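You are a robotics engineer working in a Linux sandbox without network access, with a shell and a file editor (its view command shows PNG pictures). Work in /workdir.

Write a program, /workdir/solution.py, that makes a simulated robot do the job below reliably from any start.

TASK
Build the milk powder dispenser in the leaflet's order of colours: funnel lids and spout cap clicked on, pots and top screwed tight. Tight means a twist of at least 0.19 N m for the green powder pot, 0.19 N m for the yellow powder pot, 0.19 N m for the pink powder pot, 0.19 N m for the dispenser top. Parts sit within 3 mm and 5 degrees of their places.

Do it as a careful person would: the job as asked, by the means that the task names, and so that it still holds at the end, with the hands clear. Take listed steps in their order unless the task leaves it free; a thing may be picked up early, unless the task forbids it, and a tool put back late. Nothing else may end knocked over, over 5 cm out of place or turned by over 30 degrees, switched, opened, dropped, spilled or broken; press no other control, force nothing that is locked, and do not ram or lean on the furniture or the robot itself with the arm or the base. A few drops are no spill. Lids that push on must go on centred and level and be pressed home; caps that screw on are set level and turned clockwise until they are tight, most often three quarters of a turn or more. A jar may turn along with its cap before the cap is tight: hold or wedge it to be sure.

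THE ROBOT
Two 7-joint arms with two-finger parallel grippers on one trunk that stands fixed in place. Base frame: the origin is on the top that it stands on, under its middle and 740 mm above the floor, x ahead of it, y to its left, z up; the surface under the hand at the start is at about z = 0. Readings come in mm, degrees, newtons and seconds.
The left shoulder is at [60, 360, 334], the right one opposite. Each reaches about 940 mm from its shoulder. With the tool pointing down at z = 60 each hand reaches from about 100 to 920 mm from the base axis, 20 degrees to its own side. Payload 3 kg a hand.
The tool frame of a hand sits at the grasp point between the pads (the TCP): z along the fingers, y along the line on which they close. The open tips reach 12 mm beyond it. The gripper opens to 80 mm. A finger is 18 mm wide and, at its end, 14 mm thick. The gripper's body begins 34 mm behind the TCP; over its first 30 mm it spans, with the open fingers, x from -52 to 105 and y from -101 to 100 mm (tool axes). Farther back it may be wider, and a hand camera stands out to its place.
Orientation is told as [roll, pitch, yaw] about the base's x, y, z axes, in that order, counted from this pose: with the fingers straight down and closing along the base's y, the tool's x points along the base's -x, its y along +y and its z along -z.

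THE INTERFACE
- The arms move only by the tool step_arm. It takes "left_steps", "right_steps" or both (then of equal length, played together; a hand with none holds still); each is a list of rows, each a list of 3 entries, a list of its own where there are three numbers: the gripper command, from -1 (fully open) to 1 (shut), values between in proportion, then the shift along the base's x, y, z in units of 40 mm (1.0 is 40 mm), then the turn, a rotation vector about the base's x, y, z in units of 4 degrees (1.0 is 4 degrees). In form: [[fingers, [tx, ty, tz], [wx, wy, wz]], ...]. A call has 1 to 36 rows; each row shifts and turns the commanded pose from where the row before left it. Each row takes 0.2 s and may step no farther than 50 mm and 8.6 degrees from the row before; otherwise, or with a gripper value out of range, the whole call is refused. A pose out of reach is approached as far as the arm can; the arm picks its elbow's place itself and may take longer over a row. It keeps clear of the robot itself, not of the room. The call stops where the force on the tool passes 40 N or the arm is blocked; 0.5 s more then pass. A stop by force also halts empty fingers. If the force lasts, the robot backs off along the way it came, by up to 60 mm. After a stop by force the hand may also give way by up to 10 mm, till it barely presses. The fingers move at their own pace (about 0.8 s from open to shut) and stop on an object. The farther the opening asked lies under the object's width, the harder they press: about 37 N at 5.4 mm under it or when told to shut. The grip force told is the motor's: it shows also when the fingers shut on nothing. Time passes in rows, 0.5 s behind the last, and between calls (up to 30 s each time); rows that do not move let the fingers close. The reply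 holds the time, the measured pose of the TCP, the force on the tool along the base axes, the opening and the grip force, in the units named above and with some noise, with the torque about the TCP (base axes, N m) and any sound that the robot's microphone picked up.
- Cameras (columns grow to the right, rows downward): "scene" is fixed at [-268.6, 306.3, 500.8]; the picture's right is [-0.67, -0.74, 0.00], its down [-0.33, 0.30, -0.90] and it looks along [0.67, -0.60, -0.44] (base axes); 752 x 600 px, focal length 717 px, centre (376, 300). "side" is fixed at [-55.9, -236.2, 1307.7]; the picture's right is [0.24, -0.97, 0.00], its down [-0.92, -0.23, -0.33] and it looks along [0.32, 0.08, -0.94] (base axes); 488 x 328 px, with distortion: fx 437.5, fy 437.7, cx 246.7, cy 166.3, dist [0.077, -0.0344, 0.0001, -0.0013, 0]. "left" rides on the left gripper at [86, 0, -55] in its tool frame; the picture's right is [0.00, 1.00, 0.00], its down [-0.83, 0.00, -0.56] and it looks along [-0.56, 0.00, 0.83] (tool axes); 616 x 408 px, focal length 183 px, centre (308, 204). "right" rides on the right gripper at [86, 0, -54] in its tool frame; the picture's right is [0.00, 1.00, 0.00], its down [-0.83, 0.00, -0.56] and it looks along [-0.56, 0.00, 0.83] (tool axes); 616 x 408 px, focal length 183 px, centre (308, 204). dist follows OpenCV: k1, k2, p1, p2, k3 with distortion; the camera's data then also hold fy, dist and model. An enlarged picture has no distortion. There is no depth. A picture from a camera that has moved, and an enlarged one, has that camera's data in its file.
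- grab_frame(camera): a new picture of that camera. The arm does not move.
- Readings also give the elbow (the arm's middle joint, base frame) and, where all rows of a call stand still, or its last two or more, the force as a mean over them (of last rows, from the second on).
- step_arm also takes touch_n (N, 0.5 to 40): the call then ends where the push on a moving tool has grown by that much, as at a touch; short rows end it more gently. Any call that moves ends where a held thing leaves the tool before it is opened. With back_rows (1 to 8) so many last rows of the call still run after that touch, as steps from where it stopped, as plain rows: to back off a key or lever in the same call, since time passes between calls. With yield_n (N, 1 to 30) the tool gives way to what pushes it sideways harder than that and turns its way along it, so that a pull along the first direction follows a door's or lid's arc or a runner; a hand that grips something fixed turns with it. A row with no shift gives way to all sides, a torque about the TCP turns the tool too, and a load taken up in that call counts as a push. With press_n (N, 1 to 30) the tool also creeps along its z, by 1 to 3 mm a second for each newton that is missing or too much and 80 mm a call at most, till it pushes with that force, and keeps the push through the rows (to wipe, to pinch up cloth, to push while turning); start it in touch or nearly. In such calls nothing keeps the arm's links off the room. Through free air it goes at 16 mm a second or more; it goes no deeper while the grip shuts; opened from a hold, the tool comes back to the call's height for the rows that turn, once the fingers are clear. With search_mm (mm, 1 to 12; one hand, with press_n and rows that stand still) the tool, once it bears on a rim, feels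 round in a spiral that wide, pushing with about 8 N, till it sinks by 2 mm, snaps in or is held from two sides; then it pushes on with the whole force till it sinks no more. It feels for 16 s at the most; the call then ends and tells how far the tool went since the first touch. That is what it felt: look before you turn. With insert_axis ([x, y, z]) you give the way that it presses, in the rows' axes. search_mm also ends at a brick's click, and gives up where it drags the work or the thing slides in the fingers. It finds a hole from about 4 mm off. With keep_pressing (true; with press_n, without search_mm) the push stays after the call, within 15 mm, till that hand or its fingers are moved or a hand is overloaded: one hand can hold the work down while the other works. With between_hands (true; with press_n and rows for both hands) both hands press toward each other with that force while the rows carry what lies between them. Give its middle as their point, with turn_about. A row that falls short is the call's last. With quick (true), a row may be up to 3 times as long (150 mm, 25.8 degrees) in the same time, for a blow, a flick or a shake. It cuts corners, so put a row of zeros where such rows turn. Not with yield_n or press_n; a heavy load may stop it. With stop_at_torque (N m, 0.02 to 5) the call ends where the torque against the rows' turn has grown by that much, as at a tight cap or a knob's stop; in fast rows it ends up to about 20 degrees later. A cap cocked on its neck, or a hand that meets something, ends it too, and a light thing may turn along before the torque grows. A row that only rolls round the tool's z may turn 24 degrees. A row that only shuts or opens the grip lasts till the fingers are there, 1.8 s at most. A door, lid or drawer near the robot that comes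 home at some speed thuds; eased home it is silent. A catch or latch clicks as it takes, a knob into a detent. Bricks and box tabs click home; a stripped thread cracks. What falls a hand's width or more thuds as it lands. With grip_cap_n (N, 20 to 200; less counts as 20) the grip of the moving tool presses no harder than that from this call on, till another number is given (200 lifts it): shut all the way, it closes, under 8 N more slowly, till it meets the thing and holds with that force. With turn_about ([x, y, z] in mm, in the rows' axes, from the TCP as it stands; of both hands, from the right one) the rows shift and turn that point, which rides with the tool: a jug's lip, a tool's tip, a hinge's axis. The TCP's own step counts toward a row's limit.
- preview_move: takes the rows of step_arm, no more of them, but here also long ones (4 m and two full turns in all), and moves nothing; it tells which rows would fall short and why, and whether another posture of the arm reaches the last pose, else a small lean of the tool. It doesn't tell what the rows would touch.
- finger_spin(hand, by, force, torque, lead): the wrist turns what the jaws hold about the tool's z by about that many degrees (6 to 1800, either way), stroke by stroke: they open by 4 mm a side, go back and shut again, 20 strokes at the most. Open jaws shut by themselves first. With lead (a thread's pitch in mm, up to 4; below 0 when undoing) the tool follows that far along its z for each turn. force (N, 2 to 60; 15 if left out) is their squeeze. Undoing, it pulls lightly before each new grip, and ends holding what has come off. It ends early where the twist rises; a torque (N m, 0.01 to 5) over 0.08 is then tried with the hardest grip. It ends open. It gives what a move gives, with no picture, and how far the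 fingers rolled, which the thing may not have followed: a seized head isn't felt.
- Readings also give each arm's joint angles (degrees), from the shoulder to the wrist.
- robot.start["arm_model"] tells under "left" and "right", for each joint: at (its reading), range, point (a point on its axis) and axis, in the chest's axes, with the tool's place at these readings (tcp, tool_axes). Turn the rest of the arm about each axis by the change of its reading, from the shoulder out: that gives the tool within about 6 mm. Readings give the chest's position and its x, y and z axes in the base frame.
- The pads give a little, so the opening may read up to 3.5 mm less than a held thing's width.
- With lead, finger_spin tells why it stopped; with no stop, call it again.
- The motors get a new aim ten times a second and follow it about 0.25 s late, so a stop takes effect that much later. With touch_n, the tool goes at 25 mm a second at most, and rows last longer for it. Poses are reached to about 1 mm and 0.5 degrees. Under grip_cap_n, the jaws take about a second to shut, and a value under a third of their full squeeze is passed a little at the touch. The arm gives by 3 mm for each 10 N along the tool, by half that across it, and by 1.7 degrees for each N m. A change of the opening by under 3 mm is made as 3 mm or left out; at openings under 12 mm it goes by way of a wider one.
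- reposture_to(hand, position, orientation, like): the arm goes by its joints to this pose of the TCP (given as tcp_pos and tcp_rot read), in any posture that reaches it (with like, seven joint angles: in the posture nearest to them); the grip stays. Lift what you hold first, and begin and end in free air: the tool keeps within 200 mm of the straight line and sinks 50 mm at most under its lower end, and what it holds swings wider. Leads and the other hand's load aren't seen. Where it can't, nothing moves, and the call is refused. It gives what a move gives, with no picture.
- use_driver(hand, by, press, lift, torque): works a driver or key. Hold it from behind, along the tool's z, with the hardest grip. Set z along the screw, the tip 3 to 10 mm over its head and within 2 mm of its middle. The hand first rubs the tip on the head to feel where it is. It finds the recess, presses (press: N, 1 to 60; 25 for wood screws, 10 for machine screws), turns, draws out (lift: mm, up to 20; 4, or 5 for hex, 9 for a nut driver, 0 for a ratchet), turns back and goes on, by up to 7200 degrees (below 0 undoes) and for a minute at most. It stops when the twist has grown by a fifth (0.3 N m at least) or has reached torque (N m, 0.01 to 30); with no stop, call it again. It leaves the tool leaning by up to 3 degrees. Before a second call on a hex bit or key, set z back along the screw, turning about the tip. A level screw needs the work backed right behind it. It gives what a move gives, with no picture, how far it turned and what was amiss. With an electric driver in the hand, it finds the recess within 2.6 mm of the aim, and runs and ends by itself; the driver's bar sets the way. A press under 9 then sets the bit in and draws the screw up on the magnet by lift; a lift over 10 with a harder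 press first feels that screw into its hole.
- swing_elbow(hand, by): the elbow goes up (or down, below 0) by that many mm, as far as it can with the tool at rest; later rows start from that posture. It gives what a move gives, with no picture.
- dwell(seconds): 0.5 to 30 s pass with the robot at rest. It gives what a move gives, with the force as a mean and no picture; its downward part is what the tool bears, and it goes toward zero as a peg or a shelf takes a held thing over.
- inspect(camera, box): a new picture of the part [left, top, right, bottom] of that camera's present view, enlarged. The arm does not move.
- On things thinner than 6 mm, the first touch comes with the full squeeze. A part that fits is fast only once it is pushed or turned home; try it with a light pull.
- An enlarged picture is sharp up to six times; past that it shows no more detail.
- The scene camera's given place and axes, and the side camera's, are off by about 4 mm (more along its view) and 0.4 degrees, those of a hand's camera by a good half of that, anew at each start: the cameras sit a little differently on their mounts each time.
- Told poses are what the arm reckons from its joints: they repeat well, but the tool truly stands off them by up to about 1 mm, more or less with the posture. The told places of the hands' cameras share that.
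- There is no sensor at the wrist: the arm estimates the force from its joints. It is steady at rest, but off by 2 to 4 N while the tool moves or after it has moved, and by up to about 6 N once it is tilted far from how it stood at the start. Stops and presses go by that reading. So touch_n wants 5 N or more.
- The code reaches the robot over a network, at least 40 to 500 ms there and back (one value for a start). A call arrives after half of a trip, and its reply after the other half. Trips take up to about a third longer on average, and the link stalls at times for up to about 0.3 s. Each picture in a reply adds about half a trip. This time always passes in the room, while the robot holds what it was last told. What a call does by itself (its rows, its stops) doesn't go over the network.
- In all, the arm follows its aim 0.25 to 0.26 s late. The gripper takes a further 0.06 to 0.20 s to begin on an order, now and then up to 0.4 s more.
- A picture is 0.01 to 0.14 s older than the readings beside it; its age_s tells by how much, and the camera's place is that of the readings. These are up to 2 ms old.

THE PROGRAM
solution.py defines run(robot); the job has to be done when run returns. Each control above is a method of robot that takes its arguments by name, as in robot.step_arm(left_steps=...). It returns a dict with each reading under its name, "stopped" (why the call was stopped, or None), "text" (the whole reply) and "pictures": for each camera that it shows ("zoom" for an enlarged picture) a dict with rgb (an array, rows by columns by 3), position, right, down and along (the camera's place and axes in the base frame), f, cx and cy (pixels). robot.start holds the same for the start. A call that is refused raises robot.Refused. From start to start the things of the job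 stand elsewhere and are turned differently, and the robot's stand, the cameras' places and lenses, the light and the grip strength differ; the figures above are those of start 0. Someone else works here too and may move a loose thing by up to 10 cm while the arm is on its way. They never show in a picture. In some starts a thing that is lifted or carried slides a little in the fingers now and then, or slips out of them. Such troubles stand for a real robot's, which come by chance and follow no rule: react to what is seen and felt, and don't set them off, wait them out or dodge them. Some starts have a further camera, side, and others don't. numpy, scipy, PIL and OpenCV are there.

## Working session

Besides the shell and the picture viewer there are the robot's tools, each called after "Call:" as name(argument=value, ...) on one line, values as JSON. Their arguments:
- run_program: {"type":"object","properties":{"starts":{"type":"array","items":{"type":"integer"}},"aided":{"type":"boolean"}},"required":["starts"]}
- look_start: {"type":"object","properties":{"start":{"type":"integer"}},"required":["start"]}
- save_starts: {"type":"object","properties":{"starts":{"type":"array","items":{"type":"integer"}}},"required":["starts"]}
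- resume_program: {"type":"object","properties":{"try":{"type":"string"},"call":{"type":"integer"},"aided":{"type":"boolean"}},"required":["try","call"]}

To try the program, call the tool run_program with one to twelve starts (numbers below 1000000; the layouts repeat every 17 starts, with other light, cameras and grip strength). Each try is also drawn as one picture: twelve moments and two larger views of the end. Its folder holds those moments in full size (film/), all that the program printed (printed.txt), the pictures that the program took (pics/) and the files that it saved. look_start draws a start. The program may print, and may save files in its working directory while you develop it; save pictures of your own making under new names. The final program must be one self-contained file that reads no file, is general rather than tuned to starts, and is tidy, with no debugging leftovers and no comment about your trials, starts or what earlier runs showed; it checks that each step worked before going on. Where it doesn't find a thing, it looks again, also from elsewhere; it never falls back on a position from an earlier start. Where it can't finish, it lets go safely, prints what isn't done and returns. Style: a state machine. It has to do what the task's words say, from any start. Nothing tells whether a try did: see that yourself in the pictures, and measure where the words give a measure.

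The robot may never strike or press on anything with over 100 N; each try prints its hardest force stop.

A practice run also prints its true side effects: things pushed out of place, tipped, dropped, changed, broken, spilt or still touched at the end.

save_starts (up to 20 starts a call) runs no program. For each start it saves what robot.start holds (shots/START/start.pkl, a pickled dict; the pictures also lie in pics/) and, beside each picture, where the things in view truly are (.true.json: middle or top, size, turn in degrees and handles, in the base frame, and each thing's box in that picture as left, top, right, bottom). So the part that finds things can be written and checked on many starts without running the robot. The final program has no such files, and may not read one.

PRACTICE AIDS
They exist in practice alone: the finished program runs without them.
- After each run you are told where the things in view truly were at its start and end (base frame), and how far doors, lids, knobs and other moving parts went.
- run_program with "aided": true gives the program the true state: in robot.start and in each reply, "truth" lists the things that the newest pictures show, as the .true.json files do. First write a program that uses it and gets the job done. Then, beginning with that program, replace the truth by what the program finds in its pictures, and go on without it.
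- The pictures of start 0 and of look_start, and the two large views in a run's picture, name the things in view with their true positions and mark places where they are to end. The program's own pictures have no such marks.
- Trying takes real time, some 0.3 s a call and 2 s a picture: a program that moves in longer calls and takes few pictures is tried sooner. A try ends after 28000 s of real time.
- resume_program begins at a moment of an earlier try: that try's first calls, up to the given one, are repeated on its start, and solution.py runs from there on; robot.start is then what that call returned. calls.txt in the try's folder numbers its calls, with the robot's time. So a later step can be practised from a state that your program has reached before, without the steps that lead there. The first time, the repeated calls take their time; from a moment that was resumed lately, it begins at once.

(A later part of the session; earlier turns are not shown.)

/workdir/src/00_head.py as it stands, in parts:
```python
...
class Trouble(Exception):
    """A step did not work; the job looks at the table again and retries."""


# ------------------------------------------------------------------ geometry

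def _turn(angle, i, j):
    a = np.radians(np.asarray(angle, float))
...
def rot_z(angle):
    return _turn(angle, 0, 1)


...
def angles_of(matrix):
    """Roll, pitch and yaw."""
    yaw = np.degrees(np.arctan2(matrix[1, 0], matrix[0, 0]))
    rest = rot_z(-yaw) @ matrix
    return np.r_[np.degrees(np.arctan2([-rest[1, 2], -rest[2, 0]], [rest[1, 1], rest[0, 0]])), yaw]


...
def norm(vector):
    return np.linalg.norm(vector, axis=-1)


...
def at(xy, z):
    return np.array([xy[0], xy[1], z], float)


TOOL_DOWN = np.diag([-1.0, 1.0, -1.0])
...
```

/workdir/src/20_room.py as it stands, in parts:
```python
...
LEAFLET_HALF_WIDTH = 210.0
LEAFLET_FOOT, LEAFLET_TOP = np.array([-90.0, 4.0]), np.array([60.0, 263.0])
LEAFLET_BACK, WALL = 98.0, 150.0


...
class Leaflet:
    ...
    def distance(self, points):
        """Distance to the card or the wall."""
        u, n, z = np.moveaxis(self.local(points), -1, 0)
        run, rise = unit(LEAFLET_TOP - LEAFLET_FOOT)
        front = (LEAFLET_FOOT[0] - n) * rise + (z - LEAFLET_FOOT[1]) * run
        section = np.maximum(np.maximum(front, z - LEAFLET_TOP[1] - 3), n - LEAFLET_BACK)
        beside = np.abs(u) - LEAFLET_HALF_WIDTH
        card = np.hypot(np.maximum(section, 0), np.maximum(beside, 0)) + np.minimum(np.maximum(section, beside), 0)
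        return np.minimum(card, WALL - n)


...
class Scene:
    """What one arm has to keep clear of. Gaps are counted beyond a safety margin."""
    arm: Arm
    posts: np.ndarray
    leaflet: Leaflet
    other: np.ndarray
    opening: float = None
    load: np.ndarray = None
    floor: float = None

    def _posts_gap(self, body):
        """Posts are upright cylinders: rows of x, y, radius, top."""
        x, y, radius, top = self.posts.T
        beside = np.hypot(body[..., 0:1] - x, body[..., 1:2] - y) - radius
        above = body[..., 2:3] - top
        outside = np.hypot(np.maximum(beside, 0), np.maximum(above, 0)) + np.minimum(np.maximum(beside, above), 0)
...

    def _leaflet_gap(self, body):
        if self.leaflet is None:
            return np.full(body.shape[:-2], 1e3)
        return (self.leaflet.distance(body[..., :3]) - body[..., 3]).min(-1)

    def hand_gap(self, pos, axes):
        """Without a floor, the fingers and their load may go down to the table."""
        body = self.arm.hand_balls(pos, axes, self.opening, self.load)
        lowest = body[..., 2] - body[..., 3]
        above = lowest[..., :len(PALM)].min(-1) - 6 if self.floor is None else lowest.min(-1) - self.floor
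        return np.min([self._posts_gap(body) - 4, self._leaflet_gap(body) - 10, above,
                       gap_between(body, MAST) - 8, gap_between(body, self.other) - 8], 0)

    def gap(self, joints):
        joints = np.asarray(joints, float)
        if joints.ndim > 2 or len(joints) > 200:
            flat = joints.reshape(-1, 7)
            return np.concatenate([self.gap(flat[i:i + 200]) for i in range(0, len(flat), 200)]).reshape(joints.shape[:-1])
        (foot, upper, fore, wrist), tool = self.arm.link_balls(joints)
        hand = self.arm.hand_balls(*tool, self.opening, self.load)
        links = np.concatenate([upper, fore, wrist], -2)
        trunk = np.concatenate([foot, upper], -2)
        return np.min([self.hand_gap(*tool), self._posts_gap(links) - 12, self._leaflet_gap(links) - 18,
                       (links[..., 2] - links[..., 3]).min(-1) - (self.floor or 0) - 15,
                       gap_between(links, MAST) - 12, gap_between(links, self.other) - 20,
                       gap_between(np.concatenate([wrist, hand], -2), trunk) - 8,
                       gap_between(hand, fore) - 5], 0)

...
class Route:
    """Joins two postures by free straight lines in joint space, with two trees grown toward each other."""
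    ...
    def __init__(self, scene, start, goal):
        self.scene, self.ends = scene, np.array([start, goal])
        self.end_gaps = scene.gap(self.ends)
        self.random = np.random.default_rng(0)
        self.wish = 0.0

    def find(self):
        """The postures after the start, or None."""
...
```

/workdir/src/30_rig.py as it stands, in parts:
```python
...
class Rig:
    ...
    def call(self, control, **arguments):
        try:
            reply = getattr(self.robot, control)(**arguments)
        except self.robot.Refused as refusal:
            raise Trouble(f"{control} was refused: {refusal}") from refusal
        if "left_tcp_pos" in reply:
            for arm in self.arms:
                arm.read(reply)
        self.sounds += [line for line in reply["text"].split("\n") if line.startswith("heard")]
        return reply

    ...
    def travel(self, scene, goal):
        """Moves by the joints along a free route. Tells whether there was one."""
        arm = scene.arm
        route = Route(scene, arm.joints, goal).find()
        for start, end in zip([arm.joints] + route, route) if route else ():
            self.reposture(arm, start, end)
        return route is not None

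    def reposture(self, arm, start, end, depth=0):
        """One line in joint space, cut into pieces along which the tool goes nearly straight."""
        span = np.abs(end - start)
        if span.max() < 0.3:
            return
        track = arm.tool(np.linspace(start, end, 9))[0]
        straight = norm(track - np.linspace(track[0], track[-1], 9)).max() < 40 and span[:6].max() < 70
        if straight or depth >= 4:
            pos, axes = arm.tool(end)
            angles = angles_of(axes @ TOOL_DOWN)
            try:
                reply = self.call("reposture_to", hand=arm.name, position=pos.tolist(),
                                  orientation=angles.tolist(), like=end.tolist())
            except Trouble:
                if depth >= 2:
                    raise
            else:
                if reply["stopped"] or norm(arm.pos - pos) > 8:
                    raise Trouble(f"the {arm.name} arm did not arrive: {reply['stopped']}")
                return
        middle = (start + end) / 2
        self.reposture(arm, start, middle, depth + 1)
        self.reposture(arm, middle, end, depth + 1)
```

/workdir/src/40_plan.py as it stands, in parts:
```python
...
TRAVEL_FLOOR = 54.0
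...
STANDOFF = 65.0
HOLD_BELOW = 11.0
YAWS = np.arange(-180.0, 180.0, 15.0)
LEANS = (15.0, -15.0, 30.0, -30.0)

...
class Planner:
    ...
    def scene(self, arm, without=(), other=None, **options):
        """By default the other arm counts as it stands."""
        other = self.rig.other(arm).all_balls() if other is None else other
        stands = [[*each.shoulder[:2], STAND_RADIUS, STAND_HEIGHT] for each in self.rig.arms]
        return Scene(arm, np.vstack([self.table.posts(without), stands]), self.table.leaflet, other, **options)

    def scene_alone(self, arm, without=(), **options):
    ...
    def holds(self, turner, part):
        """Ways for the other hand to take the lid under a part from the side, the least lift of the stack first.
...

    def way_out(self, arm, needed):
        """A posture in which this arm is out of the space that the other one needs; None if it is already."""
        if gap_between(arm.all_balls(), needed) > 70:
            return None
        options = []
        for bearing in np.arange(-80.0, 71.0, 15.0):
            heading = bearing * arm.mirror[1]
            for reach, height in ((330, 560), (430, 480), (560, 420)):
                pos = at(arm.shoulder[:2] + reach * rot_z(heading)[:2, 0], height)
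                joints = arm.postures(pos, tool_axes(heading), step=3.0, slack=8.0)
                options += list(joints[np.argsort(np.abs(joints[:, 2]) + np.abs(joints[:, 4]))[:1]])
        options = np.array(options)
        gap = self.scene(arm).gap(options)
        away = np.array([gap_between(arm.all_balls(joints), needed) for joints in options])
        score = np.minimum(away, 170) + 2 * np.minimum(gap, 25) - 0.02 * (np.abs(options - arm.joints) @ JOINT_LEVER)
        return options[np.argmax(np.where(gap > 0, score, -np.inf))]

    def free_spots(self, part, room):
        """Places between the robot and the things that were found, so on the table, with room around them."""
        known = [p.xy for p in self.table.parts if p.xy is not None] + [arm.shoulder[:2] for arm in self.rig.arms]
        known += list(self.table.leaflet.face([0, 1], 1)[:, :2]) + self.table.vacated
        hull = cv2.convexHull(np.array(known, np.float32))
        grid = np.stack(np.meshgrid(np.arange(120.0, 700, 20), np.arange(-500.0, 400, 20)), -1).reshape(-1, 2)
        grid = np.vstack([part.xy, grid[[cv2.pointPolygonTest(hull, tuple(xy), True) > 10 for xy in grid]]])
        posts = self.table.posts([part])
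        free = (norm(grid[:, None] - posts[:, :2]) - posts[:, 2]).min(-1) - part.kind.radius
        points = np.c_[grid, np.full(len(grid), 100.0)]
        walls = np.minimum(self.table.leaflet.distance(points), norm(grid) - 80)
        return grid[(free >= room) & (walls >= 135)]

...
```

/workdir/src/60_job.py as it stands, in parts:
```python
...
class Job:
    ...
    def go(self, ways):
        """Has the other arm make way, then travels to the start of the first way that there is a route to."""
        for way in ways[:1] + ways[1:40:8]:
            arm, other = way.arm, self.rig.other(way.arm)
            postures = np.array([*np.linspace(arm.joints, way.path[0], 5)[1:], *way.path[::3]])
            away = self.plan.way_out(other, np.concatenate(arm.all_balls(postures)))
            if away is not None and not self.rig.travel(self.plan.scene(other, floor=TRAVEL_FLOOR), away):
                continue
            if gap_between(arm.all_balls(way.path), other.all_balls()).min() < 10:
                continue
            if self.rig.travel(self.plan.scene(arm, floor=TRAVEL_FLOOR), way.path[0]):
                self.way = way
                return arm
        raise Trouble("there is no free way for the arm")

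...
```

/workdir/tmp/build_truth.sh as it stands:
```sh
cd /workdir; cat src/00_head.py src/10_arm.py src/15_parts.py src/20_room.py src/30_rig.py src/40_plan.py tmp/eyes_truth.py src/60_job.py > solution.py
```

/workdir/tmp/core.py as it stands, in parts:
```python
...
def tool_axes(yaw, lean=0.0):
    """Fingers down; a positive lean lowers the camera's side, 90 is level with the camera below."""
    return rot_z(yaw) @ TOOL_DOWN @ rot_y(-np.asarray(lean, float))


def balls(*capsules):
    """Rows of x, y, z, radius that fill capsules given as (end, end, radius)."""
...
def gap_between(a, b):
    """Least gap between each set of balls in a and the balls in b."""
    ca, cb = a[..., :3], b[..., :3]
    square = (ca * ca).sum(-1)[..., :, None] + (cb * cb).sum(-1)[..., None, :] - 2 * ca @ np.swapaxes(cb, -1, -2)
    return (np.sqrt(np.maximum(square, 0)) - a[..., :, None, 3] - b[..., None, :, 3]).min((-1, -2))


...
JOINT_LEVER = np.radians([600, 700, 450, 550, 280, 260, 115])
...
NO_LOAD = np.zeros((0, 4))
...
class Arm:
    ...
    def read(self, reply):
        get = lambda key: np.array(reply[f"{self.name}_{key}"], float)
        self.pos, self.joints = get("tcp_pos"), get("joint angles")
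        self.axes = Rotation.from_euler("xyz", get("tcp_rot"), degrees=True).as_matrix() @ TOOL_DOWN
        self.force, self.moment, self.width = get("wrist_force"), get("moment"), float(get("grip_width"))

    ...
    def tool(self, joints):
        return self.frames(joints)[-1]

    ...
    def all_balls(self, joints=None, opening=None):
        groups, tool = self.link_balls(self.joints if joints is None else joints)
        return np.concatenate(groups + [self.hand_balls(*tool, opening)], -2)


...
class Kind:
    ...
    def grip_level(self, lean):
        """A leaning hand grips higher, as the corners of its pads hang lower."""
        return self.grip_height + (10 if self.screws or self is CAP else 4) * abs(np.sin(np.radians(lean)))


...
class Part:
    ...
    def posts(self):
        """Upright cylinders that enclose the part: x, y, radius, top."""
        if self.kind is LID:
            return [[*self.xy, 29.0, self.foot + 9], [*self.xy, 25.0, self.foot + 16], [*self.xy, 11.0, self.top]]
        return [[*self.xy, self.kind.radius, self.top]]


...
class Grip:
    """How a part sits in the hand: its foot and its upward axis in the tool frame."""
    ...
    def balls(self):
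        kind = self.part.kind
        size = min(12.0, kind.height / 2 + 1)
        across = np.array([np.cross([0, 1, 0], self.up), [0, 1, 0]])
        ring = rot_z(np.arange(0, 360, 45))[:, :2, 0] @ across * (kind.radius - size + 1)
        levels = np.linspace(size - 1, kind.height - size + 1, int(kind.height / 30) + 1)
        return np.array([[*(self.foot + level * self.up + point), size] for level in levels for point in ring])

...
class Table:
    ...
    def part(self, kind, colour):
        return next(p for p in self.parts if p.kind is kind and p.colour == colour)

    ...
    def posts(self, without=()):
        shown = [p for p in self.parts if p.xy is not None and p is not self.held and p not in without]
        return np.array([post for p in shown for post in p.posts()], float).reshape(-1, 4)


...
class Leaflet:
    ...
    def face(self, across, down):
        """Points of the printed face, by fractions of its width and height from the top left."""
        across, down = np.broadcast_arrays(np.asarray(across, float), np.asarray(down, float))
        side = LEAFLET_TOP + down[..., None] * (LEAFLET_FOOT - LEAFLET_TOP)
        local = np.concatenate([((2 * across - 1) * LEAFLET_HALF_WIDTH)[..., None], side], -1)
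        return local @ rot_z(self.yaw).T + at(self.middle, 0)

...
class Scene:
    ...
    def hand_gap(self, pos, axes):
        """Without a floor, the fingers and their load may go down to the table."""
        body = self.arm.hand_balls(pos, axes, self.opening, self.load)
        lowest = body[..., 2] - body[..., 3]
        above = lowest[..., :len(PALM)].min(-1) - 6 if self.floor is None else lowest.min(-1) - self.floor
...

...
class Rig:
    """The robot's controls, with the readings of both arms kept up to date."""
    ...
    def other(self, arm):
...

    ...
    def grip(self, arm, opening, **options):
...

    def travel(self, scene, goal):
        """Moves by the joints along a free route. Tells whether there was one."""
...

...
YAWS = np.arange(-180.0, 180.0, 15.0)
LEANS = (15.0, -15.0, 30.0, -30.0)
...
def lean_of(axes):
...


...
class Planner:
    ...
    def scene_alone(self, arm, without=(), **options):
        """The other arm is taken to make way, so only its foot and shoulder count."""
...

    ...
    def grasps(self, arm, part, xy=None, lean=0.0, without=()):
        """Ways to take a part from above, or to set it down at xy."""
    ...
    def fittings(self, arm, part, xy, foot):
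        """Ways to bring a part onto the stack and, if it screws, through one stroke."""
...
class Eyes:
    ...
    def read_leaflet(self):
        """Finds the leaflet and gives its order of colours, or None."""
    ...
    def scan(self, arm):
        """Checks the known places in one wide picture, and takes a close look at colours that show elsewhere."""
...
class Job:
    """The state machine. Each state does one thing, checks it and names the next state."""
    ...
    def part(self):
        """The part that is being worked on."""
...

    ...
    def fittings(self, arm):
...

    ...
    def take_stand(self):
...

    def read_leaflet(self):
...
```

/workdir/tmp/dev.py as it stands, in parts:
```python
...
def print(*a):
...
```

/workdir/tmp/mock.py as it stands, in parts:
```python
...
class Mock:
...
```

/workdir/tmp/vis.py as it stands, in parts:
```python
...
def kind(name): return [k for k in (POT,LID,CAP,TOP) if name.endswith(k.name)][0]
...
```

View /workdir/tmp/m.png

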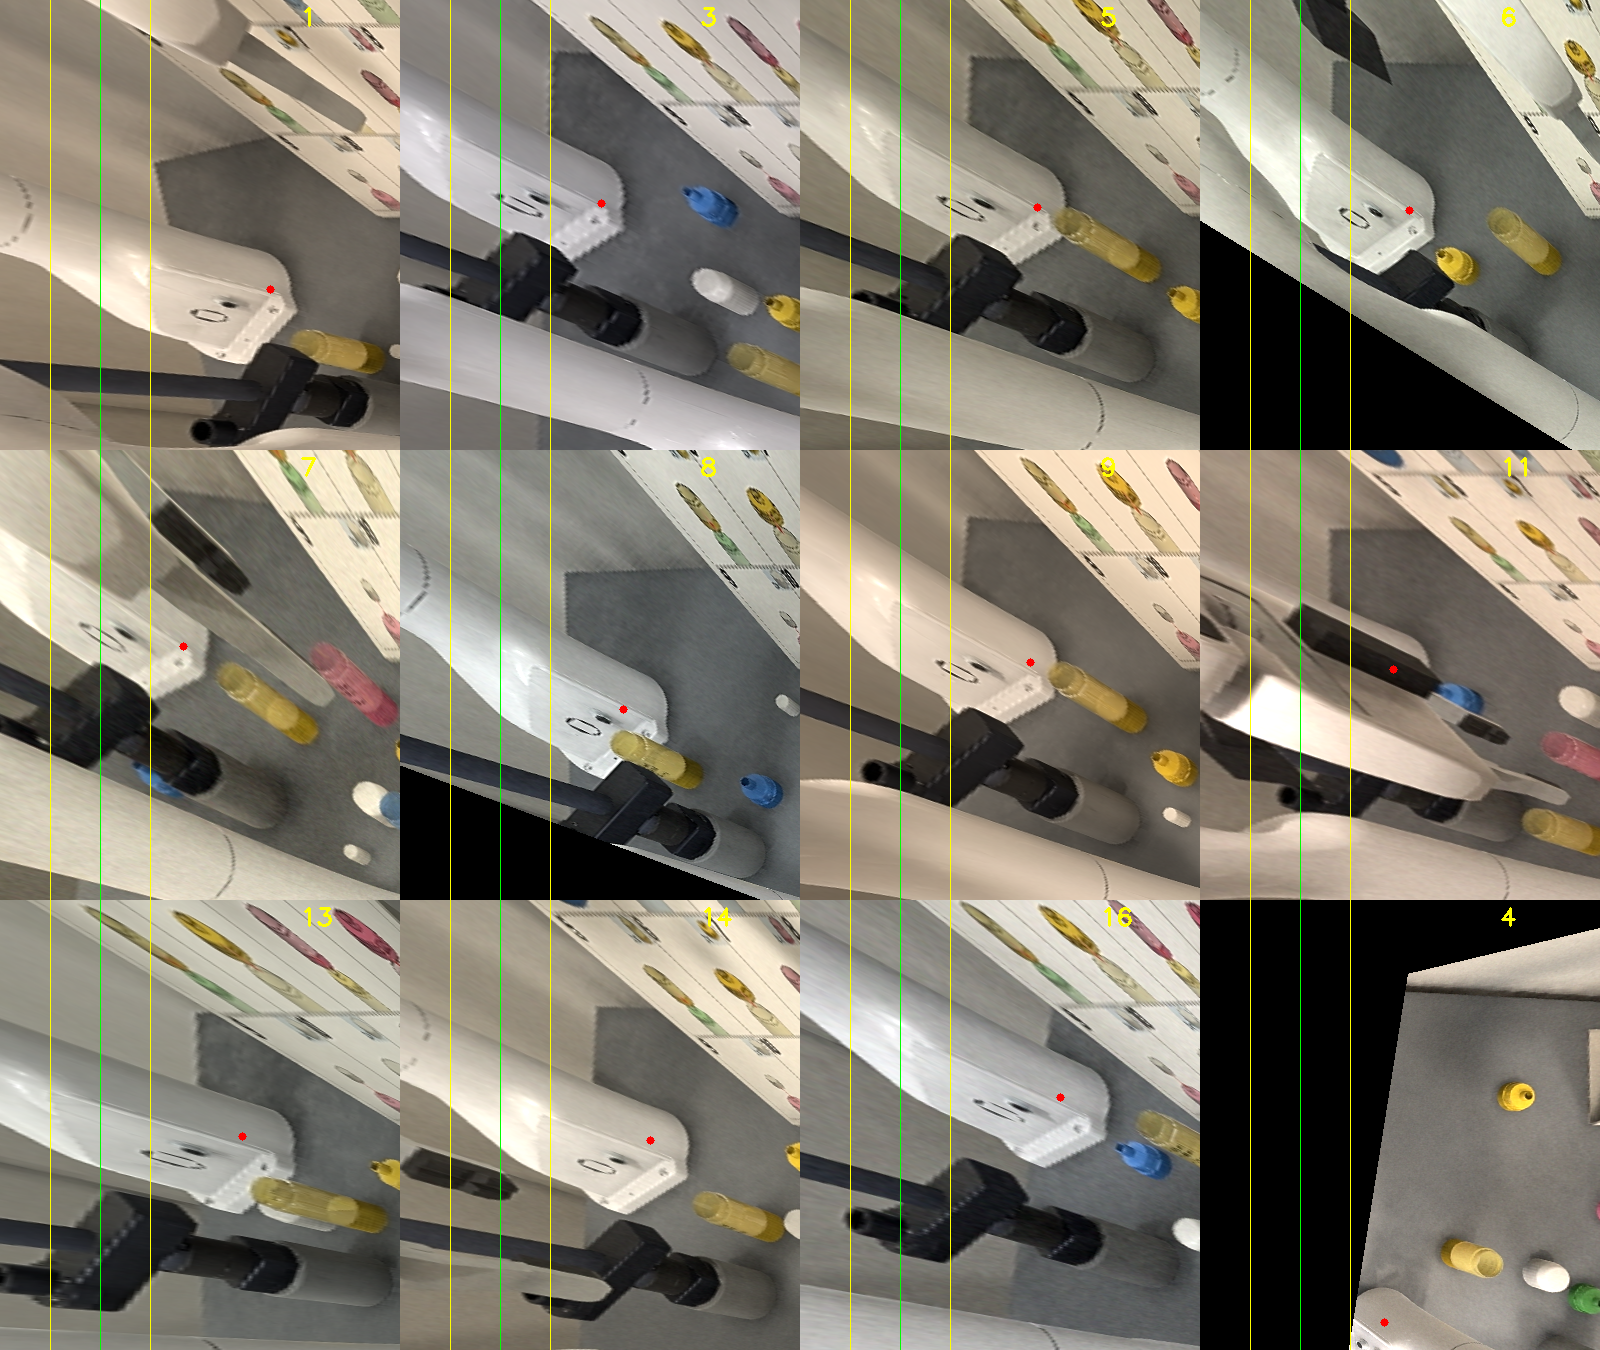

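```bash
cd /workdir && python3 - <<'EOF'
import re
def sub(f,a,b,n=1):
    s=open(f).read(); assert s.count(a)>=1,(f,a); assert n!=1 or s.count(a)==1,(f,a,s.count(a)); open(f,'w').write(s.replace(a,b))
f='src/20_room.py'
sub(f,"LEAFLET_BACK, WALL = 98.0, 150.0\n","LEAFLET_BACK = 98.0\nWALL_BEARINGS = np.array([76.0, 90.0, 104.0, 166.0, 180.0, 194.0])\n")
sub(f,'''        """Distance to the card or the wall."""
''','')
sub(f,'''        card = np.hypot(np.maximum(section, 0), np.maximum(beside, 0)) + np.minimum(np.maximum(section, beside), 0)
        return np.minimum(card, WALL - n)
''','''        return np.hypot(np.maximum(section, 0), np.maximum(beside, 0)) + np.minimum(np.maximum(section, beside), 0)

    def walls(self, discs):
        """Planes, as normal and offset, short of the walls behind the card and to its left.

        The card may stand askew, so each wall is taken in three turns, just beyond the card and these free discs."""
        feet = np.array([[-LEAFLET_HALF_WIDTH, LEAFLET_BACK, 0], [LEAFLET_HALF_WIDTH, LEAFLET_BACK, 0]])
        discs = np.vstack([discs, feet @ rot_z(self.yaw).T + at(self.middle, 20.0)])
        normals = rot_z(self.yaw + WALL_BEARINGS)[:, :2, 0]
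        return np.c_[normals, (discs[:, :2] @ normals.T + discs[:, 2:]).max(0)]
''')
sub(f,'''    leaflet: Leaflet
    other: np.ndarray
''','''    leaflet: Leaflet
    walls: np.ndarray
    other: np.ndarray
''')
sub(f,'''    def _leaflet_gap(self, body):
        if self.leaflet is None:
            return np.full(body.shape[:-2], 1e3)
        return (self.leaflet.distance(body[..., :3]) - body[..., 3]).min(-1)
''','''    def _room_gap(self, body, margin):
        card = self.leaflet.distance(body[..., :3]) - margin
        walls = (self.walls[:, 2] - body[..., :2] @ self.walls[:, :2].T).min(-1)
        return (np.minimum(card, walls) - body[..., 3]).min(-1)
''')
sub(f,"self._leaflet_gap(body) - 10","self._room_gap(body, 10)")
sub(f,"self._leaflet_gap(links) - 18","self._room_gap(links, 18)")
sub(f,"self.random = np.random.default_rng(0)","self.random = np.random.default_rng()")
f='src/40_plan.py'
sub(f,'''        return Scene(arm, np.vstack([self.table.posts(without), stands]), self.table.leaflet, other, **options)
''','''        return Scene(arm, np.vstack([self.table.posts(without), stands]), self.table.leaflet, self.walls(), other, **options)

    def walls(self):
        known = [p.xy for p in self.table.parts if p.xy is not None] + self.table.vacated
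        discs = [[*arm.shoulder[:2], SHOULDER_ROOM] for arm in self.rig.arms] + [[*xy, PART_ROOM] for xy in known]
        return self.table.leaflet.walls(discs)
''')
sub(f,"HOLD_BELOW = 11.0\n","HOLD_BELOW = 11.0\nSHOULDER_ROOM, PART_ROOM = 175.0, 125.0\n")
sub(f,'''        walls = np.minimum(self.table.leaflet.distance(points), norm(grid) - 80)
        return grid[(free >= room) & (walls >= 135)]''','''        fixed = np.minimum(self.table.leaflet.distance(points), norm(grid) - 80)
        return grid[(free >= room) & (fixed >= 135)]''')
f='src/30_rig.py'
sub(f,'''        """Moves by the joints along a free route. Tells whether there was one."""
        arm = scene.arm
        route = Route(scene, arm.joints, goal).find()
        for start, end in zip([arm.joints] + route, route) if route else ():
            self.reposture(arm, start, end)
        return route is not None
''','''        """Moves by the joints along a free route. Tells whether there was one that the robot accepts."""
        arm = scene.arm
        for _ in range(2):
            route = Route(scene, arm.joints, goal).find()
            if route is None:
                return False
            if all(self.reposture(arm, start, end) for start, end in zip([arm.joints] + route, route)):
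                return True
        return False
''')
s=open(f).read(); i=s.index("    def reposture(")
s=s[:i]+'''    def reposture(self, arm, start, end, depth=0):
        """One line in joint space, cut into pieces along which the tool goes nearly straight. False if refused."""
        span = np.abs(end - start)
        if span.max() < 0.3:
            return True
        track = arm.tool(np.linspace(start, end, 9))[0]
        straight = norm(track - np.linspace(track[0], track[-1], 9)).max() < 40 and span[:6].max() < 70
        if straight or depth >= 4:
            pos, axes = arm.tool(end)
            try:
                reply = self.call("reposture_to", hand=arm.name, position=pos.tolist(),
                                  orientation=angles_of(axes @ TOOL_DOWN).tolist(), like=end.tolist())
            except Refusal:
                if depth >= 1:
                    return False
            else:
                if reply["stopped"] or norm(arm.pos - pos) > 8:
                    raise Trouble(f"the {arm.name} arm did not arrive: {reply['stopped']}")
                return True
        middle = (start + end) / 2
        return self.reposture(arm, start, middle, depth + 1) and self.reposture(arm, middle, end, depth + 1)
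'''
s=s.replace('raise Trouble(f"{control} was refused','raise Refusal(f"{control} was refused')
open(f,'w').write(s)
sub('src/00_head.py','''and retries."""
''','''and retries."""


class Refusal(Trouble):
    """The robot refused a call, and nothing moved."""
''')
EOF
cat tmp/eyes_truth.py; (OPENBLAS_NUM_THREADS=1 python3 tmp/mock.py 0 1 2 3 4 5 6 7 8 > tmp/mockA.txt 2>&1 &) ; OPENBLAS_NUM_THREADS=1 timeout 560 python3 tmp/mock.py 9 10 11 12 13 14 15 16; cat tmp/mockA.txt
```

```text
class TruthEyes:
    def __init__(self, rig, table):
        self.rig, self.table = rig, table; self.log = []
    @property
    def T(self): return self.rig.robot.T
    def read_leaflet(self):
        L = self.T['dispenser leaflet']; self.table.leaflet = Leaflet(np.array(L['centre'][:2]) - 5.5 * rot_z(L['yaw'])[:2, 1], L['yaw']); return list(HUES)
    def scan(self, arm):
        for p in self.table.parts:
            if p is not self.table.held: p.xy = np.array(self.T[p.name]['centre'][:2])
    def measure(self, arm, part, depth=0): return at(part.xy, 0)
    def calibrate(self, arm, s): return True
    def locate(self, arm, part):
        self.table.place(part, self.T[part.name]['centre']); return True
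    def in_hand(self, arm, fresh=False): return True
    def note(self, what, *a):
        if what == 'hold': print('hold %d/%d/%d' % a[:3])
Eyes = TruthEyes
9 51s calls 260 travel 71 site [380. -80.] 9  ['hold 45/101/10', 'hold 180/25/2', 'hold 180/0/5', 'approach: no hand can reach the dispenser top', 'approach: no hand can reach the dispenser top', 'approach: no hand can reach the dispenser top', 'approach: no hand can reach the dispenser top', 'approach: no hand can reach the dispenser top', 'approach: no hand can reach the dispenser top', 'approach: no hand can reach the dispenser top', 'approach: no hand can reach the dispenser top', 'Not done: dispenser top']
10 56s calls 308 travel 86 site [300. -20.] 10  ['hold 180/79/-2', 'hold 180/25/-2', 'hold 135/0/1', 'hold 45/0/5', 'The dispenser is built.']
11 42s calls 306 travel 74 site [ 480. -220.] 10  ['hold 90/101/12', 'hold 90/25/1', 'hold 45/0/12', 'hold 90/0/5', 'The dispenser is built.']
12 62s calls 343 travel 92 site [360. -20.] 10  ['hold 180/101/-2', 'hold 180/25/0', 'tighten: the other hand cannot reach the lid', 'tighten: the other hand cannot reach the lid', 'hold 180/0/3', 'hold 45/0/3', 'The dispenser is built.']
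13 43s calls 296 travel 77 site [ 420. -180.] 10  ['hold 180/79/1', 'hold 45/47/12', 'hold 45/0/11', 'hold 90/0/4', 'The dispenser is built.']
14 62s calls 313 travel 85 site [ 340. -100.] 10  ['hold 180/79/0', 'hold 180/25/0', 'hold 180/0/11', 'hold 45/0/0', 'The dispenser is built.']
15 41s calls 285 travel 67 site [260. -20.] 10  ['hold 180/79/2', 'hold 135/25/2', 'hold 90/0/13', 'hold 90/0/5', 'The dispenser is built.']
16 33s calls 300 travel 80 site [ 280. -140.] 10  ['hold 90/79/-2', 'hold 90/25/-4', 'hold 45/0/14', 'hold 45/0/5', 'The dispenser is built.']
0 26s calls 282 travel 70 site [ 484. -239.] 10  ['hold 90/101/12', 'hold 90/25/1', 'hold 90/0/13', 'hold 90/0/4', 'The dispenser is built.']
1 39s calls 314 travel 86 site [320. -80.] 10  ['hold 180/101/4', 'hold 180/47/0', 'hold 180/0/9', 'hold 180/0/4', 'The dispenser is built.']
2 31s calls 289 travel 65 site [ 440. -120.] 10  ['hold 180/79/-3', 'hold 180/25/1', 'hold 135/0/13', 'hold 180/0/4', 'The dispenser is built.']
3 51s calls 293 travel 73 site [320. -80.] 10  ['hold 180/79/0', 'hold 180/25/2', 'hold 45/0/10', 'hold 180/0/1', 'The dispenser is built.']
4 34s calls 306 travel 82 site [380.   0.] 10  ['hold 180/79/1', 'hold 135/25/3', 'hold 90/0/13', 'hold 135/0/7', 'The dispenser is built.']
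5 105s calls 250 travel 68 site [260.   0.] 7  ['hold 180/123/-2', 'hold 0/113/0', 'hold 45/0/-3', 'carry: there is no free way for the arm', 'carry: there is no free way for the arm', 'carry: there is no free way for the arm', 'carry: there is no free way for the arm', 'carry: there is no free way for the arm', 'carry: there is no free way for the arm', 'carry: there is no free way for the arm', 'carry: there is no free way for the arm', 'Not done: pink funnel lid, spout cap, dispenser top']
```

```bash
cd /workdir && sleep 100; cat tmp/mockA.txt | tail -3; cat tmp/diag.py | head -50; cat > tmp/mapview.py <<'EOF'
"""Top view of a job's state."""
import numpy as np, cv2
def mapview(ns, job, extra=(), name='/workdir/tmp/m.png', save=True):
    im=np.full((1100,1100,3),255,np.uint8); P=lambda p:(int(650-p[1]),int(800-p[0]))
    t=job.table
    for n0,n1,o in job.plan.walls():
        c=np.array([n0,n1])*o; d=np.array([-n1,n0])*2000; cv2.line(im,P(c-d),P(c+d),(0,0,255),1)
    f=t.leaflet.face([0,1,1,0],[0,0,1,1]); cv2.polylines(im,[np.array([P(p) for p in f])],True,(0,0,0),2)
    col={'blue':(255,0,0),'green':(0,160,0),'yellow':(0,200,230),'pink':(180,100,255),'white':(120,120,120)}
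    for p in t.parts:
        if p.xy is not None: cv2.circle(im,P(p.xy),int(p.kind.radius),col[p.colour],-1 if p.kind is ns['POT'] else 3)
    for B,c in [(a.all_balls(),(150,150,150)) for a in job.rig.arms]+[(ns['MAST'],(0,0,0))]+[(b,(0,120,255)) for b in extra]:
        for b in B: cv2.circle(im,P(b),int(b[3]),c,1)
    if save: cv2.imwrite(name,im)
    return im
EOF
cat > tmp/mock1.py <<'EOF'
"""python3 -i tmp/mock1.py LAYOUT : runs the mock until the first trouble that matches argv[2]; pickles nothing."""
import sys,glob,os,warnings; sys.path.insert(0,'/workdir/tmp'); warnings.simplefilter('ignore')
from mock import *; from mapview import *
src=''.join(open(f).read() for f in sorted(glob.glob('/workdir/src/*.py'))+['/workdir/tmp/eyes_truth.py']); exec(src)
np.set_printoptions(precision=1,suppress=True,linewidth=200)
def until(i,word='',things=None):
    m=Mock(globals(),i,things); j=Job(m); state=j.take_stand
    while state:
        try: state=state()
        except Trouble as t:
            print(state.__name__,t)
            if word in state.__name__: return j
            state=j.recover
    return j
EOF
cat > tmp/d1.py <<'EOF'
exec(open('/workdir/tmp/mock1.py').read())
j=until(9); a=mapview(globals(),j,save=False)
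print([ (arm.name,lean,len(j.plan.grasps(arm,j.part,lean=lean))) for arm in j.rig.arms for lean in (0.,*LEANS)],[len(j.fittings(a)) for a in j.rig.arms])
j=until(5); ways=j.fittings(j.arm); print(j.arm.name,[(round(w.score),w.path[0].round()) for w in ways[:3]],len(ways), j.arm.joints)
b=mapview(globals(),j,[j.arm.all_balls(w.path[0]) for w in ways[:1]],save=False)
cv2.imwrite('/workdir/tmp/m.png',cv2.resize(np.hstack([a,b]),None,fx=.75,fy=.75,interpolation=cv2.INTER_AREA))
EOF
OPENBLAS_NUM_THREADS=1 python3 tmp/d1.py
```

```text
3 51s calls 293 travel 73 site [320. -80.] 10  ['hold 180/79/0', 'hold 180/25/2', 'hold 45/0/10', 'hold 180/0/1', 'The dispenser is built.']
4 34s calls 306 travel 82 site [380.   0.] 10  ['hold 180/79/1', 'hold 135/25/3', 'hold 90/0/13', 'hold 135/0/7', 'The dispenser is built.']
5 105s calls 250 travel 68 site [260.   0.] 7  ['hold 180/123/-2', 'hold 0/113/0', 'hold 45/0/-3', 'carry: there is no free way for the arm', 'carry: there is no free way for the arm', 'carry: there is no free way for the arm', 'carry: there is no free way for the arm', 'carry: there is no free way for the arm', 'carry: there is no free way for the arm', 'carry: there is no free way for the arm', 'carry: there is no free way for the arm', 'Not done: pink funnel lid, spout cap, dispenser top']
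import sys,pickle,warnings; sys.path.insert(0,'/workdir/tmp'); warnings.simplefilter('ignore')
from mock import *
src=open('/workdir/solution.py').read(); os.makedirs('/tmp/mock',exist_ok=True); os.chdir('/tmp/mock')
for i in map(int,sys.argv[1:]):
    ns={'__name__':'__main__'}; exec(src,ns); m=Mock(ns,i); j=ns['Job'](m); j.survey()
    out=[]
    for k,p in enumerate(j.steps):
        r=[]
        for arm in j.rig.arms:
            w=j.plan.grasps(arm,p,without=j.steps[:k])
            r.append(w[0].score if w else -99)
        if max(r)<8:
            ll=[]
            for lean in (-30,-15,15,30):
                ll.append([round(w[0].score) if (w:=j.plan.grasps(arm,p,lean=lean,without=j.steps[:k])) else None for arm in j.rig.arms])
            out.append(f'{p.name} {p.xy} {np.round(r)} {ll}')
    print(i,out,flush=True)
hold 45/101/10
hold 180/25/2
hold 180/0/5
approach no hand can reach the dispenser top
[('right', 0.0, 0), ('right', 15.0, 0), ('right', -15.0, 0), ('right', 30.0, 0), ('right', -30.0, 0), ('left', 0.0, 0), ('left', 15.0, 0), ('left', -15.0, 0), ('left', 30.0, 0), ('left', -30.0, 0)] [44, 37]
hold 180/123/-2
hold 0/113/0
hold 45/0/-3
carry there is no free way for the arm
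right [(20, array([ 38., -12.,  19., 140.,   5.,  51.,  24.])), (20, array([ 38., -15.,  17., 143.,   6.,  51.,  51.])), (20, array([ 40., -11.,  21., 139.,   5.,  52.,  -3.]))] 119 [ 18.7  21.1  -7.6 131.4   5.9  27.7  36.4]
```

View /workdir/tmp/m.png

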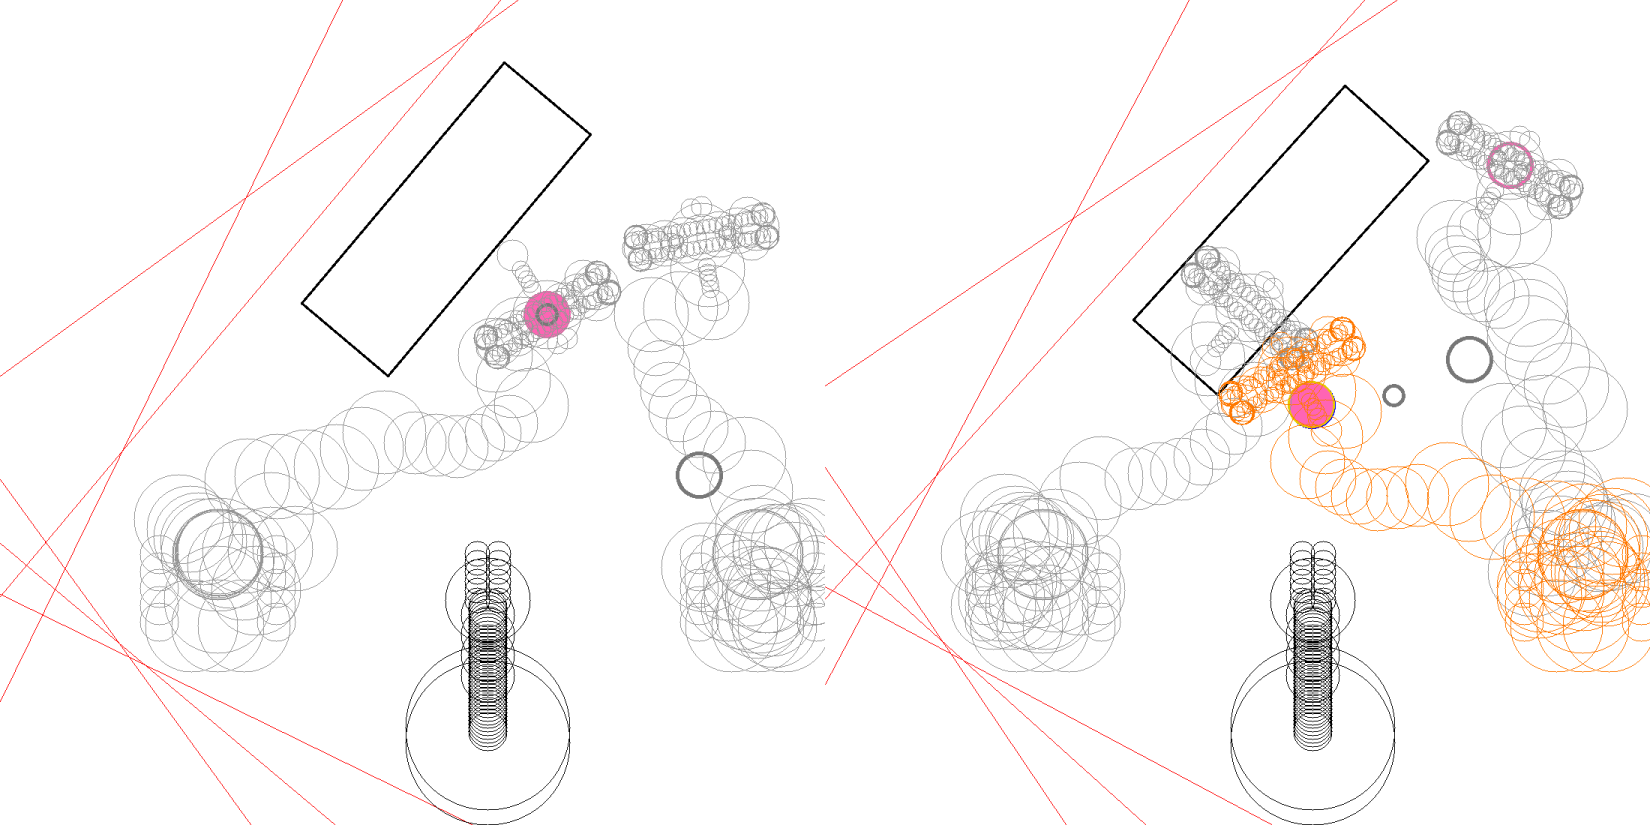

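```bash
cd /workdir && cat tmp/mockA.txt | tail -3 | cut -c1-400; grep -n "dispenser top" runs/018_start43/log.txt | head -12 | cut -c1-150; cat > tmp/d1.py <<'EOF'
exec(open('/workdir/tmp/mock1.py').read())
m=Mock(globals(),9); j=Job(m); j.take_stand(); j.read_leaflet(); j.eyes.scan(None); part=j.steps[-1]; print(part.xy)
for arm in j.rig.arms:
  for lean in (0.,*LEANS):
    level, up = part.kind.grip_level(lean), tool_axes(0.0, lean)[2]
    load = Grip(part, -level * up, up).balls() if lean else NO_LOAD
    sc=j.plan.scene_alone(arm,j.steps,opening=80.,load=load)
    g=[sc.hand_gap(at(part.xy,level),tool_axes(y,lean)) for y in YAWS]; w=j.plan.grasps(arm,part,lean=lean,without=j.steps)
    print(arm.name,lean,np.round(g).astype(int),len(w),w and w[0].score)
EOF
OPENBLAS_NUM_THREADS=1 python3 tmp/d1.py; ps aux | grep mock | head
```

```text
6 290s calls 357 travel 104 site [280. -40.] 10  ['hold 180/101/-2', 'hold 180/47/-1', 'tighten: the other hand cannot reach the lid', 'tighten: the other hand cannot reach the lid', 'hold 0/0/1', 'hold 0/0/-6', 'The dispenser is built.']
7 48s calls 306 travel 73 site [ 400. -101.] 10  ['hold 180/79/2', 'hold 180/47/1', 'hold 135/0/11', 'hold 180/0/4', 'The dispenser is built.']
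8 30s calls 297 travel 74 site [ 428. -190.] 10  ['hold 180/79/1', 'hold 180/25/-1', 'hold 90/0/12', 'hold 135/0/5', 'The dispenser is built.']
22:    cand #14 dispenser top [ 174. -292.] 0.67 -0.03
89:    cand #53 dispenser top [ 242. -236.] 0.08 0.01
168:[401] approach dispenser top left score 4 lean 30 spot [ 400. -240.]
170:  measure #92 dispenser top left err [-0.76 -0.86] z -1.8 q 0.68 tilt 0
171:  in_hand #93 dispenser top [ 0.84 -0.02 -0.27 -0.73] q 0.60 fresh true [-0.41  0.21  0.24] 0 w 56.0
172:[411] put_down dispenser top left score 8 lean 30 spot [ 400. -240.]
173:  in_hand #94 dispenser top [-0.5   0.14 -0.73  2.3 ] q 0.44  true [ 0.18 -0.48 -0.33] 0 w 56.0
174:[419] approach dispenser top left score 18 lean -0 spot None
176:  measure #96 dispenser top left err [-0.16  0.46] z -1.9 q 0.75 tilt 0
177:  in_hand #97 dispenser top [ 0.75 -0.41 -1.35 -0.52] q 0.66 fresh true [ 0.19 -0.82 -0.01] 0 w 56.6
178:[430] carry dispenser top left score 20 lean -0 spot None
179:  in_hand #98 dispenser top [-0.03  0.02 -0.03  0.08] q 0.67  true [ 0.72 -0.53  0.09] 1 w 56.6
[ 167. -282.]
right 0.0 [-31 -27 -28 -28 -27 -35 -56 -72 -78 -78 -70 -53 -48 -70 -85 -83 -66 -43 -56 -72 -78 -78 -70 -53] 0 []
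right 15.0 [-12 -13 -13 -13 -13 -16 -39 -60 -74 -80 -80 -69 -54 -76 -97 -94 -71 -58 -72 -81 -79 -73 -56 -35] 0 []
right -15.0 [-54 -42 -45 -45 -41 -58 -72 -81 -79 -73 -56 -35 -42 -57 -65 -65 -55 -39 -39 -60 -74 -80 -80 -69] 0 []
right 30.0 [  -6   -2   -4   -3   -2   -8  -26  -49  -68  -78  -87  -84  -69  -78 -102  -98  -72  -73  -86  -86  -77  -65  -45  -21] 0 []
right -30.0 [-69 -53 -59 -58 -53 -73 -86 -86 -77 -65 -45 -21 -30 -38 -43 -42 -37 -28 -26 -49 -68 -78 -87 -84] 0 []
left 0.0 [-31 -27 -28 -28 -27 -35 -56 -72 -78 -78 -70 -53 -48 -70 -85 -83 -66 -43 -56 -72 -78 -78 -70 -53] 0 []
left 15.0 [-12 -13 -13 -13 -13 -16 -39 -60 -74 -80 -80 -69 -54 -76 -97 -94 -71 -58 -72 -81 -79 -73 -56 -35] 0 []
left -15.0 [-54 -42 -45 -45 -41 -58 -72 -81 -79 -73 -56 -35 -42 -57 -65 -65 -55 -39 -39 -60 -74 -80 -80 -69] 0 []
left 30.0 [  -6   -2   -4   -3   -2   -8  -26  -49  -68  -78  -87  -84  -69  -78 -102  -98  -72  -73  -86  -86  -77  -65  -45  -21] 0 []
left -30.0 [-69 -55 -59 -58 -53 -73 -86 -86 -77 -65 -45 -21 -30 -38 -43 -42 -37 -28 -26 -49 -68 -78 -87 -84] 0 []
agent     4197  0.0  0.0   4320  2600 ?        S    01:57   0:00 grep mock
```

```bash
cd /workdir && python3 - <<'EOF'
def sub(f,a,b,n=1):
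    s=open(f).read(); assert s.count(a)>=1,(f,a); assert n!=1 or s.count(a)==1,(f,a,s.count(a)); open(f,'w').write(s.replace(a,b))
f='src/40_plan.py'
s=open(f).read(); i=s.index("    def way_out("); k=s.index("    def free_spots(")
s=s[:i]+'''    def ways_out(self, arm, needed):
        """Postures, the hand high and pointing down, that keep this arm out of the space that the other one needs."""
        options = np.array([[swing, tilt, 0, bend, 0, 180 - tilt - bend, -45] for swing in range(-120, 121, 10)
                            for tilt in (-30, -15, 0, 15) for bend in (75, 95, 115)], float)
        gap = self.scene(arm, floor=300.0).gap(options)
        options, gap = options[gap > 0], gap[gap > 0]
        away = np.array([gap_between(body, needed) for body in arm.all_balls(options)])
        score = np.minimum(away, 170) + 2 * np.minimum(gap, 25) - 0.02 * (np.abs(options - arm.joints) @ JOINT_LEVER)
        return options[np.argsort(-score)[:9:4]]

'''+s[k:]
s=s.replace("LEANS = (15.0, -15.0, 30.0, -30.0)","LEANS = (15.0, -15.0, 30.0, -30.0, -45.0, -60.0)")
open(f,'w').write(s)
sub('src/60_job.py','''            away = self.plan.way_out(other, np.concatenate(arm.all_balls(postures)))
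            if away is not None and not self.rig.travel(self.plan.scene(other, floor=TRAVEL_FLOOR), away):
                continue
''','''            needed = np.concatenate(arm.all_balls(postures))
            if gap_between(other.all_balls(), needed) < 70:
                scene = self.plan.scene(other, floor=TRAVEL_FLOOR)
                any(self.rig.travel(scene, away) for away in self.plan.ways_out(other, needed))
''')
EOF
cat > tmp/d1.py <<'EOF'
exec(open('/workdir/tmp/mock1.py').read())
tr=Rig.travel
def spy(s,scene,goal):
    t=time.time(); j0=scene.arm.joints; r=tr(s,scene,goal)
    if not r or time.time()-t>3: print('  travel',scene.arm.name,r,'%.0fs'%(time.time()-t),j0.round(),goal.round(),scene.gap(np.array([j0,goal])))
    return r
Rig.travel=spy
i=int(sys.argv[1]); j=until(i,'tighten')
if len(j.fast)<10:
    H=list(islice(j.plan.holds(j.arm,j.part),4)); print(j.arm.name,j.arm.joints,[(r,l,round(w.score),w.path[0].round()) for r,l,w in H])
    cv2.imwrite(f'/workdir/tmp/m{i}.png',mapview(globals(),j,[w.arm.all_balls(w.path[0]) for r,l,w in H[:1]],save=False))
EOF
export OPENBLAS_NUM_THREADS=1; (python3 tmp/d1.py 6 > tmp/mockA.txt 2>&1 &); python3 tmp/d1.py 12;  python3 tmp/d1.py 5; python3 tmp/d1.py 9; sleep 20; echo; cat tmp/mockA.txt
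```

```text
< truncated: earlier output is in /tmp/bash_jobs.1000/ce17f8a44047/stdout >
or the arm
put_down there is no free way for the arm
put_down there is no free way for the arm
put_down there is no free way for the arm
put_down there is no free way for the arm
put_down there is no free way for the arm
put_down there is no free way for the arm
put_down there is no free way for the arm
put_down there is no free way for the arm
put_down there is no free way for the arm
put_down there is no free way for the arm
put_down there is no free way for the arm
put_down there is no free way for the arm
put_down there is no free way for the arm
put_down there is no free way for the arm
put_down there is no free way for the arm
put_down there is no free way for the arm
put_down there is no free way for the arm
put_down there is no free way for the arm
put_down there is no free way for the arm
put_down there is no free way for the arm
put_down there is no free way for the arm
put_down there is no free way for the arm
put_down there is no free way for the arm
put_down there is no free way for the arm
put_down there is no free way for the arm
put_down there is no free way for the arm
put_down there is no free way for the arm
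put_down there is no free way for the arm
put_down there is no free way for the arm
put_down there is no free way for the arm
put_down there is no free way for the arm
put_down there is no free way for the arm
put_down there is no free way for the arm
put_down there is no free way for the arm
put_down there is no free way for the arm
put_down there is no free way for the arm
put_down there is no free way for the arm
put_down there is no free way for the arm
put_down there is no free way for the arm
put_down there is no free way for the arm
put_down there is no free way for the arm
put_down there is no free way for the arm
put_down there is no free way for the arm
put_down there is no free way for the arm
put_down there is no free way for the arm
put_down there is no free way for the arm
put_down there is no free way for the arm
put_down there is no free way for the arm
put_down there is no free way for the arm
put_down there is no free way for the arm
put_down there is no free way for the arm
put_down there is no free way for the arm
put_down there is no free way for the arm
put_down there is no free way for the arm
put_down there is no free way for the arm
put_down there is no free way for the arm
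put_down there is no free way for the arm
put_down there is no free way for the arm
put_down there is no free way for the arm
put_down there is no free way for the arm
put_down there is no free way for the arm
put_down there is no free way for the arm
put_down there is no free way for the arm
put_down there is no free way for the arm
put_down there is no free way for the arm
put_down there is no free way for the arm
put_down there is no free way for the arm
put_down there is no free way for the arm
put_down there is no free way for the arm
put_down there is no free way for the arm
put_down there is no free way for the arm
put_down there is no free way for the arm
put_down there is no free way for the arm
put_down there is no free way for the arm
put_down there is no free way for the arm
put_down there is no free way for the arm
put_down there is no free way for the arm
put_down there is no free way for the arm
put_down there is no free way for the arm
put_down there is no free way for the arm
put_down there is no free way for the arm
put_down there is no free way for the arm
put_down there is no free way for the arm
put_down there is no free way for the arm
put_down there is no free way for the arm
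put_down there is no free way for the arm
put_down there is no free way for the arm
put_down there is no free way for the arm
put_down there is no free way for the arm
put_down there is no free way for the arm
put_down there is no free way for the arm
put_down there is no free way for the arm
put_down there is no free way for the arm
put_down there is no free way for the arm
put_down there is no free way for the arm
Still running in the background as job /tmp/bash_jobs.1000/ce17f8a44047 (pid 4211).
```

```bash
cd /workdir && kill -- -$(cat /tmp/bash_jobs.1000/ce17f8a44047/pid); pkill -f d1.py; uniq -c /tmp/bash_jobs.1000/ce17f8a44047/stdout | head -40 | cut -c1-400; echo; uniq -c tmp/mockA.txt | head -30 | cut -c1-500
```

```text
    391 put_down there is no free way for the arm
```

```bash
cd /workdir && sed -i 's/            if word in state.__name__: return j/            if word in state.__name__ or (n:=n+1)>3: return j/; s/state=j.take_stand$/state=j.take_stand; n=0/' tmp/mock1.py && cat > tmp/d2.py <<'EOF'
exec(open('/workdir/tmp/mock1.py').read())
j=until(9); a=j.arm; print(a.name,j.part.name,j.spot,j.table.grip.lean,lean_of(a.axes),a.pos,a.joints)
w=j.plan.grasps(a,j.part,j.spot,j.table.grip.lean); print(len(w),[ (x.score,x.path[0]) for x in w[:2]], j.plan.scene(a,floor=TRAVEL_FLOOR).gap(np.array([a.joints]+[x.path[0] for x in w[:2]])))
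EOF
export OPENBLAS_NUM_THREADS=1; (timeout 400 python3 -u tmp/d1.py 6 > tmp/mockA.txt 2>&1 &); timeout 300 python3 tmp/d2.py; sleep 60; cat tmp/mockA.txt
```

```text
calibrate there is no free way for the arm
approach there is no free way for the arm
approach there is no free way for the arm
approach there is no free way for the armTraceback (most recent call last):
  File "/workdir/tmp/d2.py", line 2, in <module>
    j=until(9); a=j.arm; print(a.name,j.part.name,j.spot,j.table.grip.lean,lean_of(a.axes),a.pos,a.joints)
                                                         ^^^^^^^^^^^^^^^^^
AttributeError: 'NoneType' object has no attribute 'lean'
```

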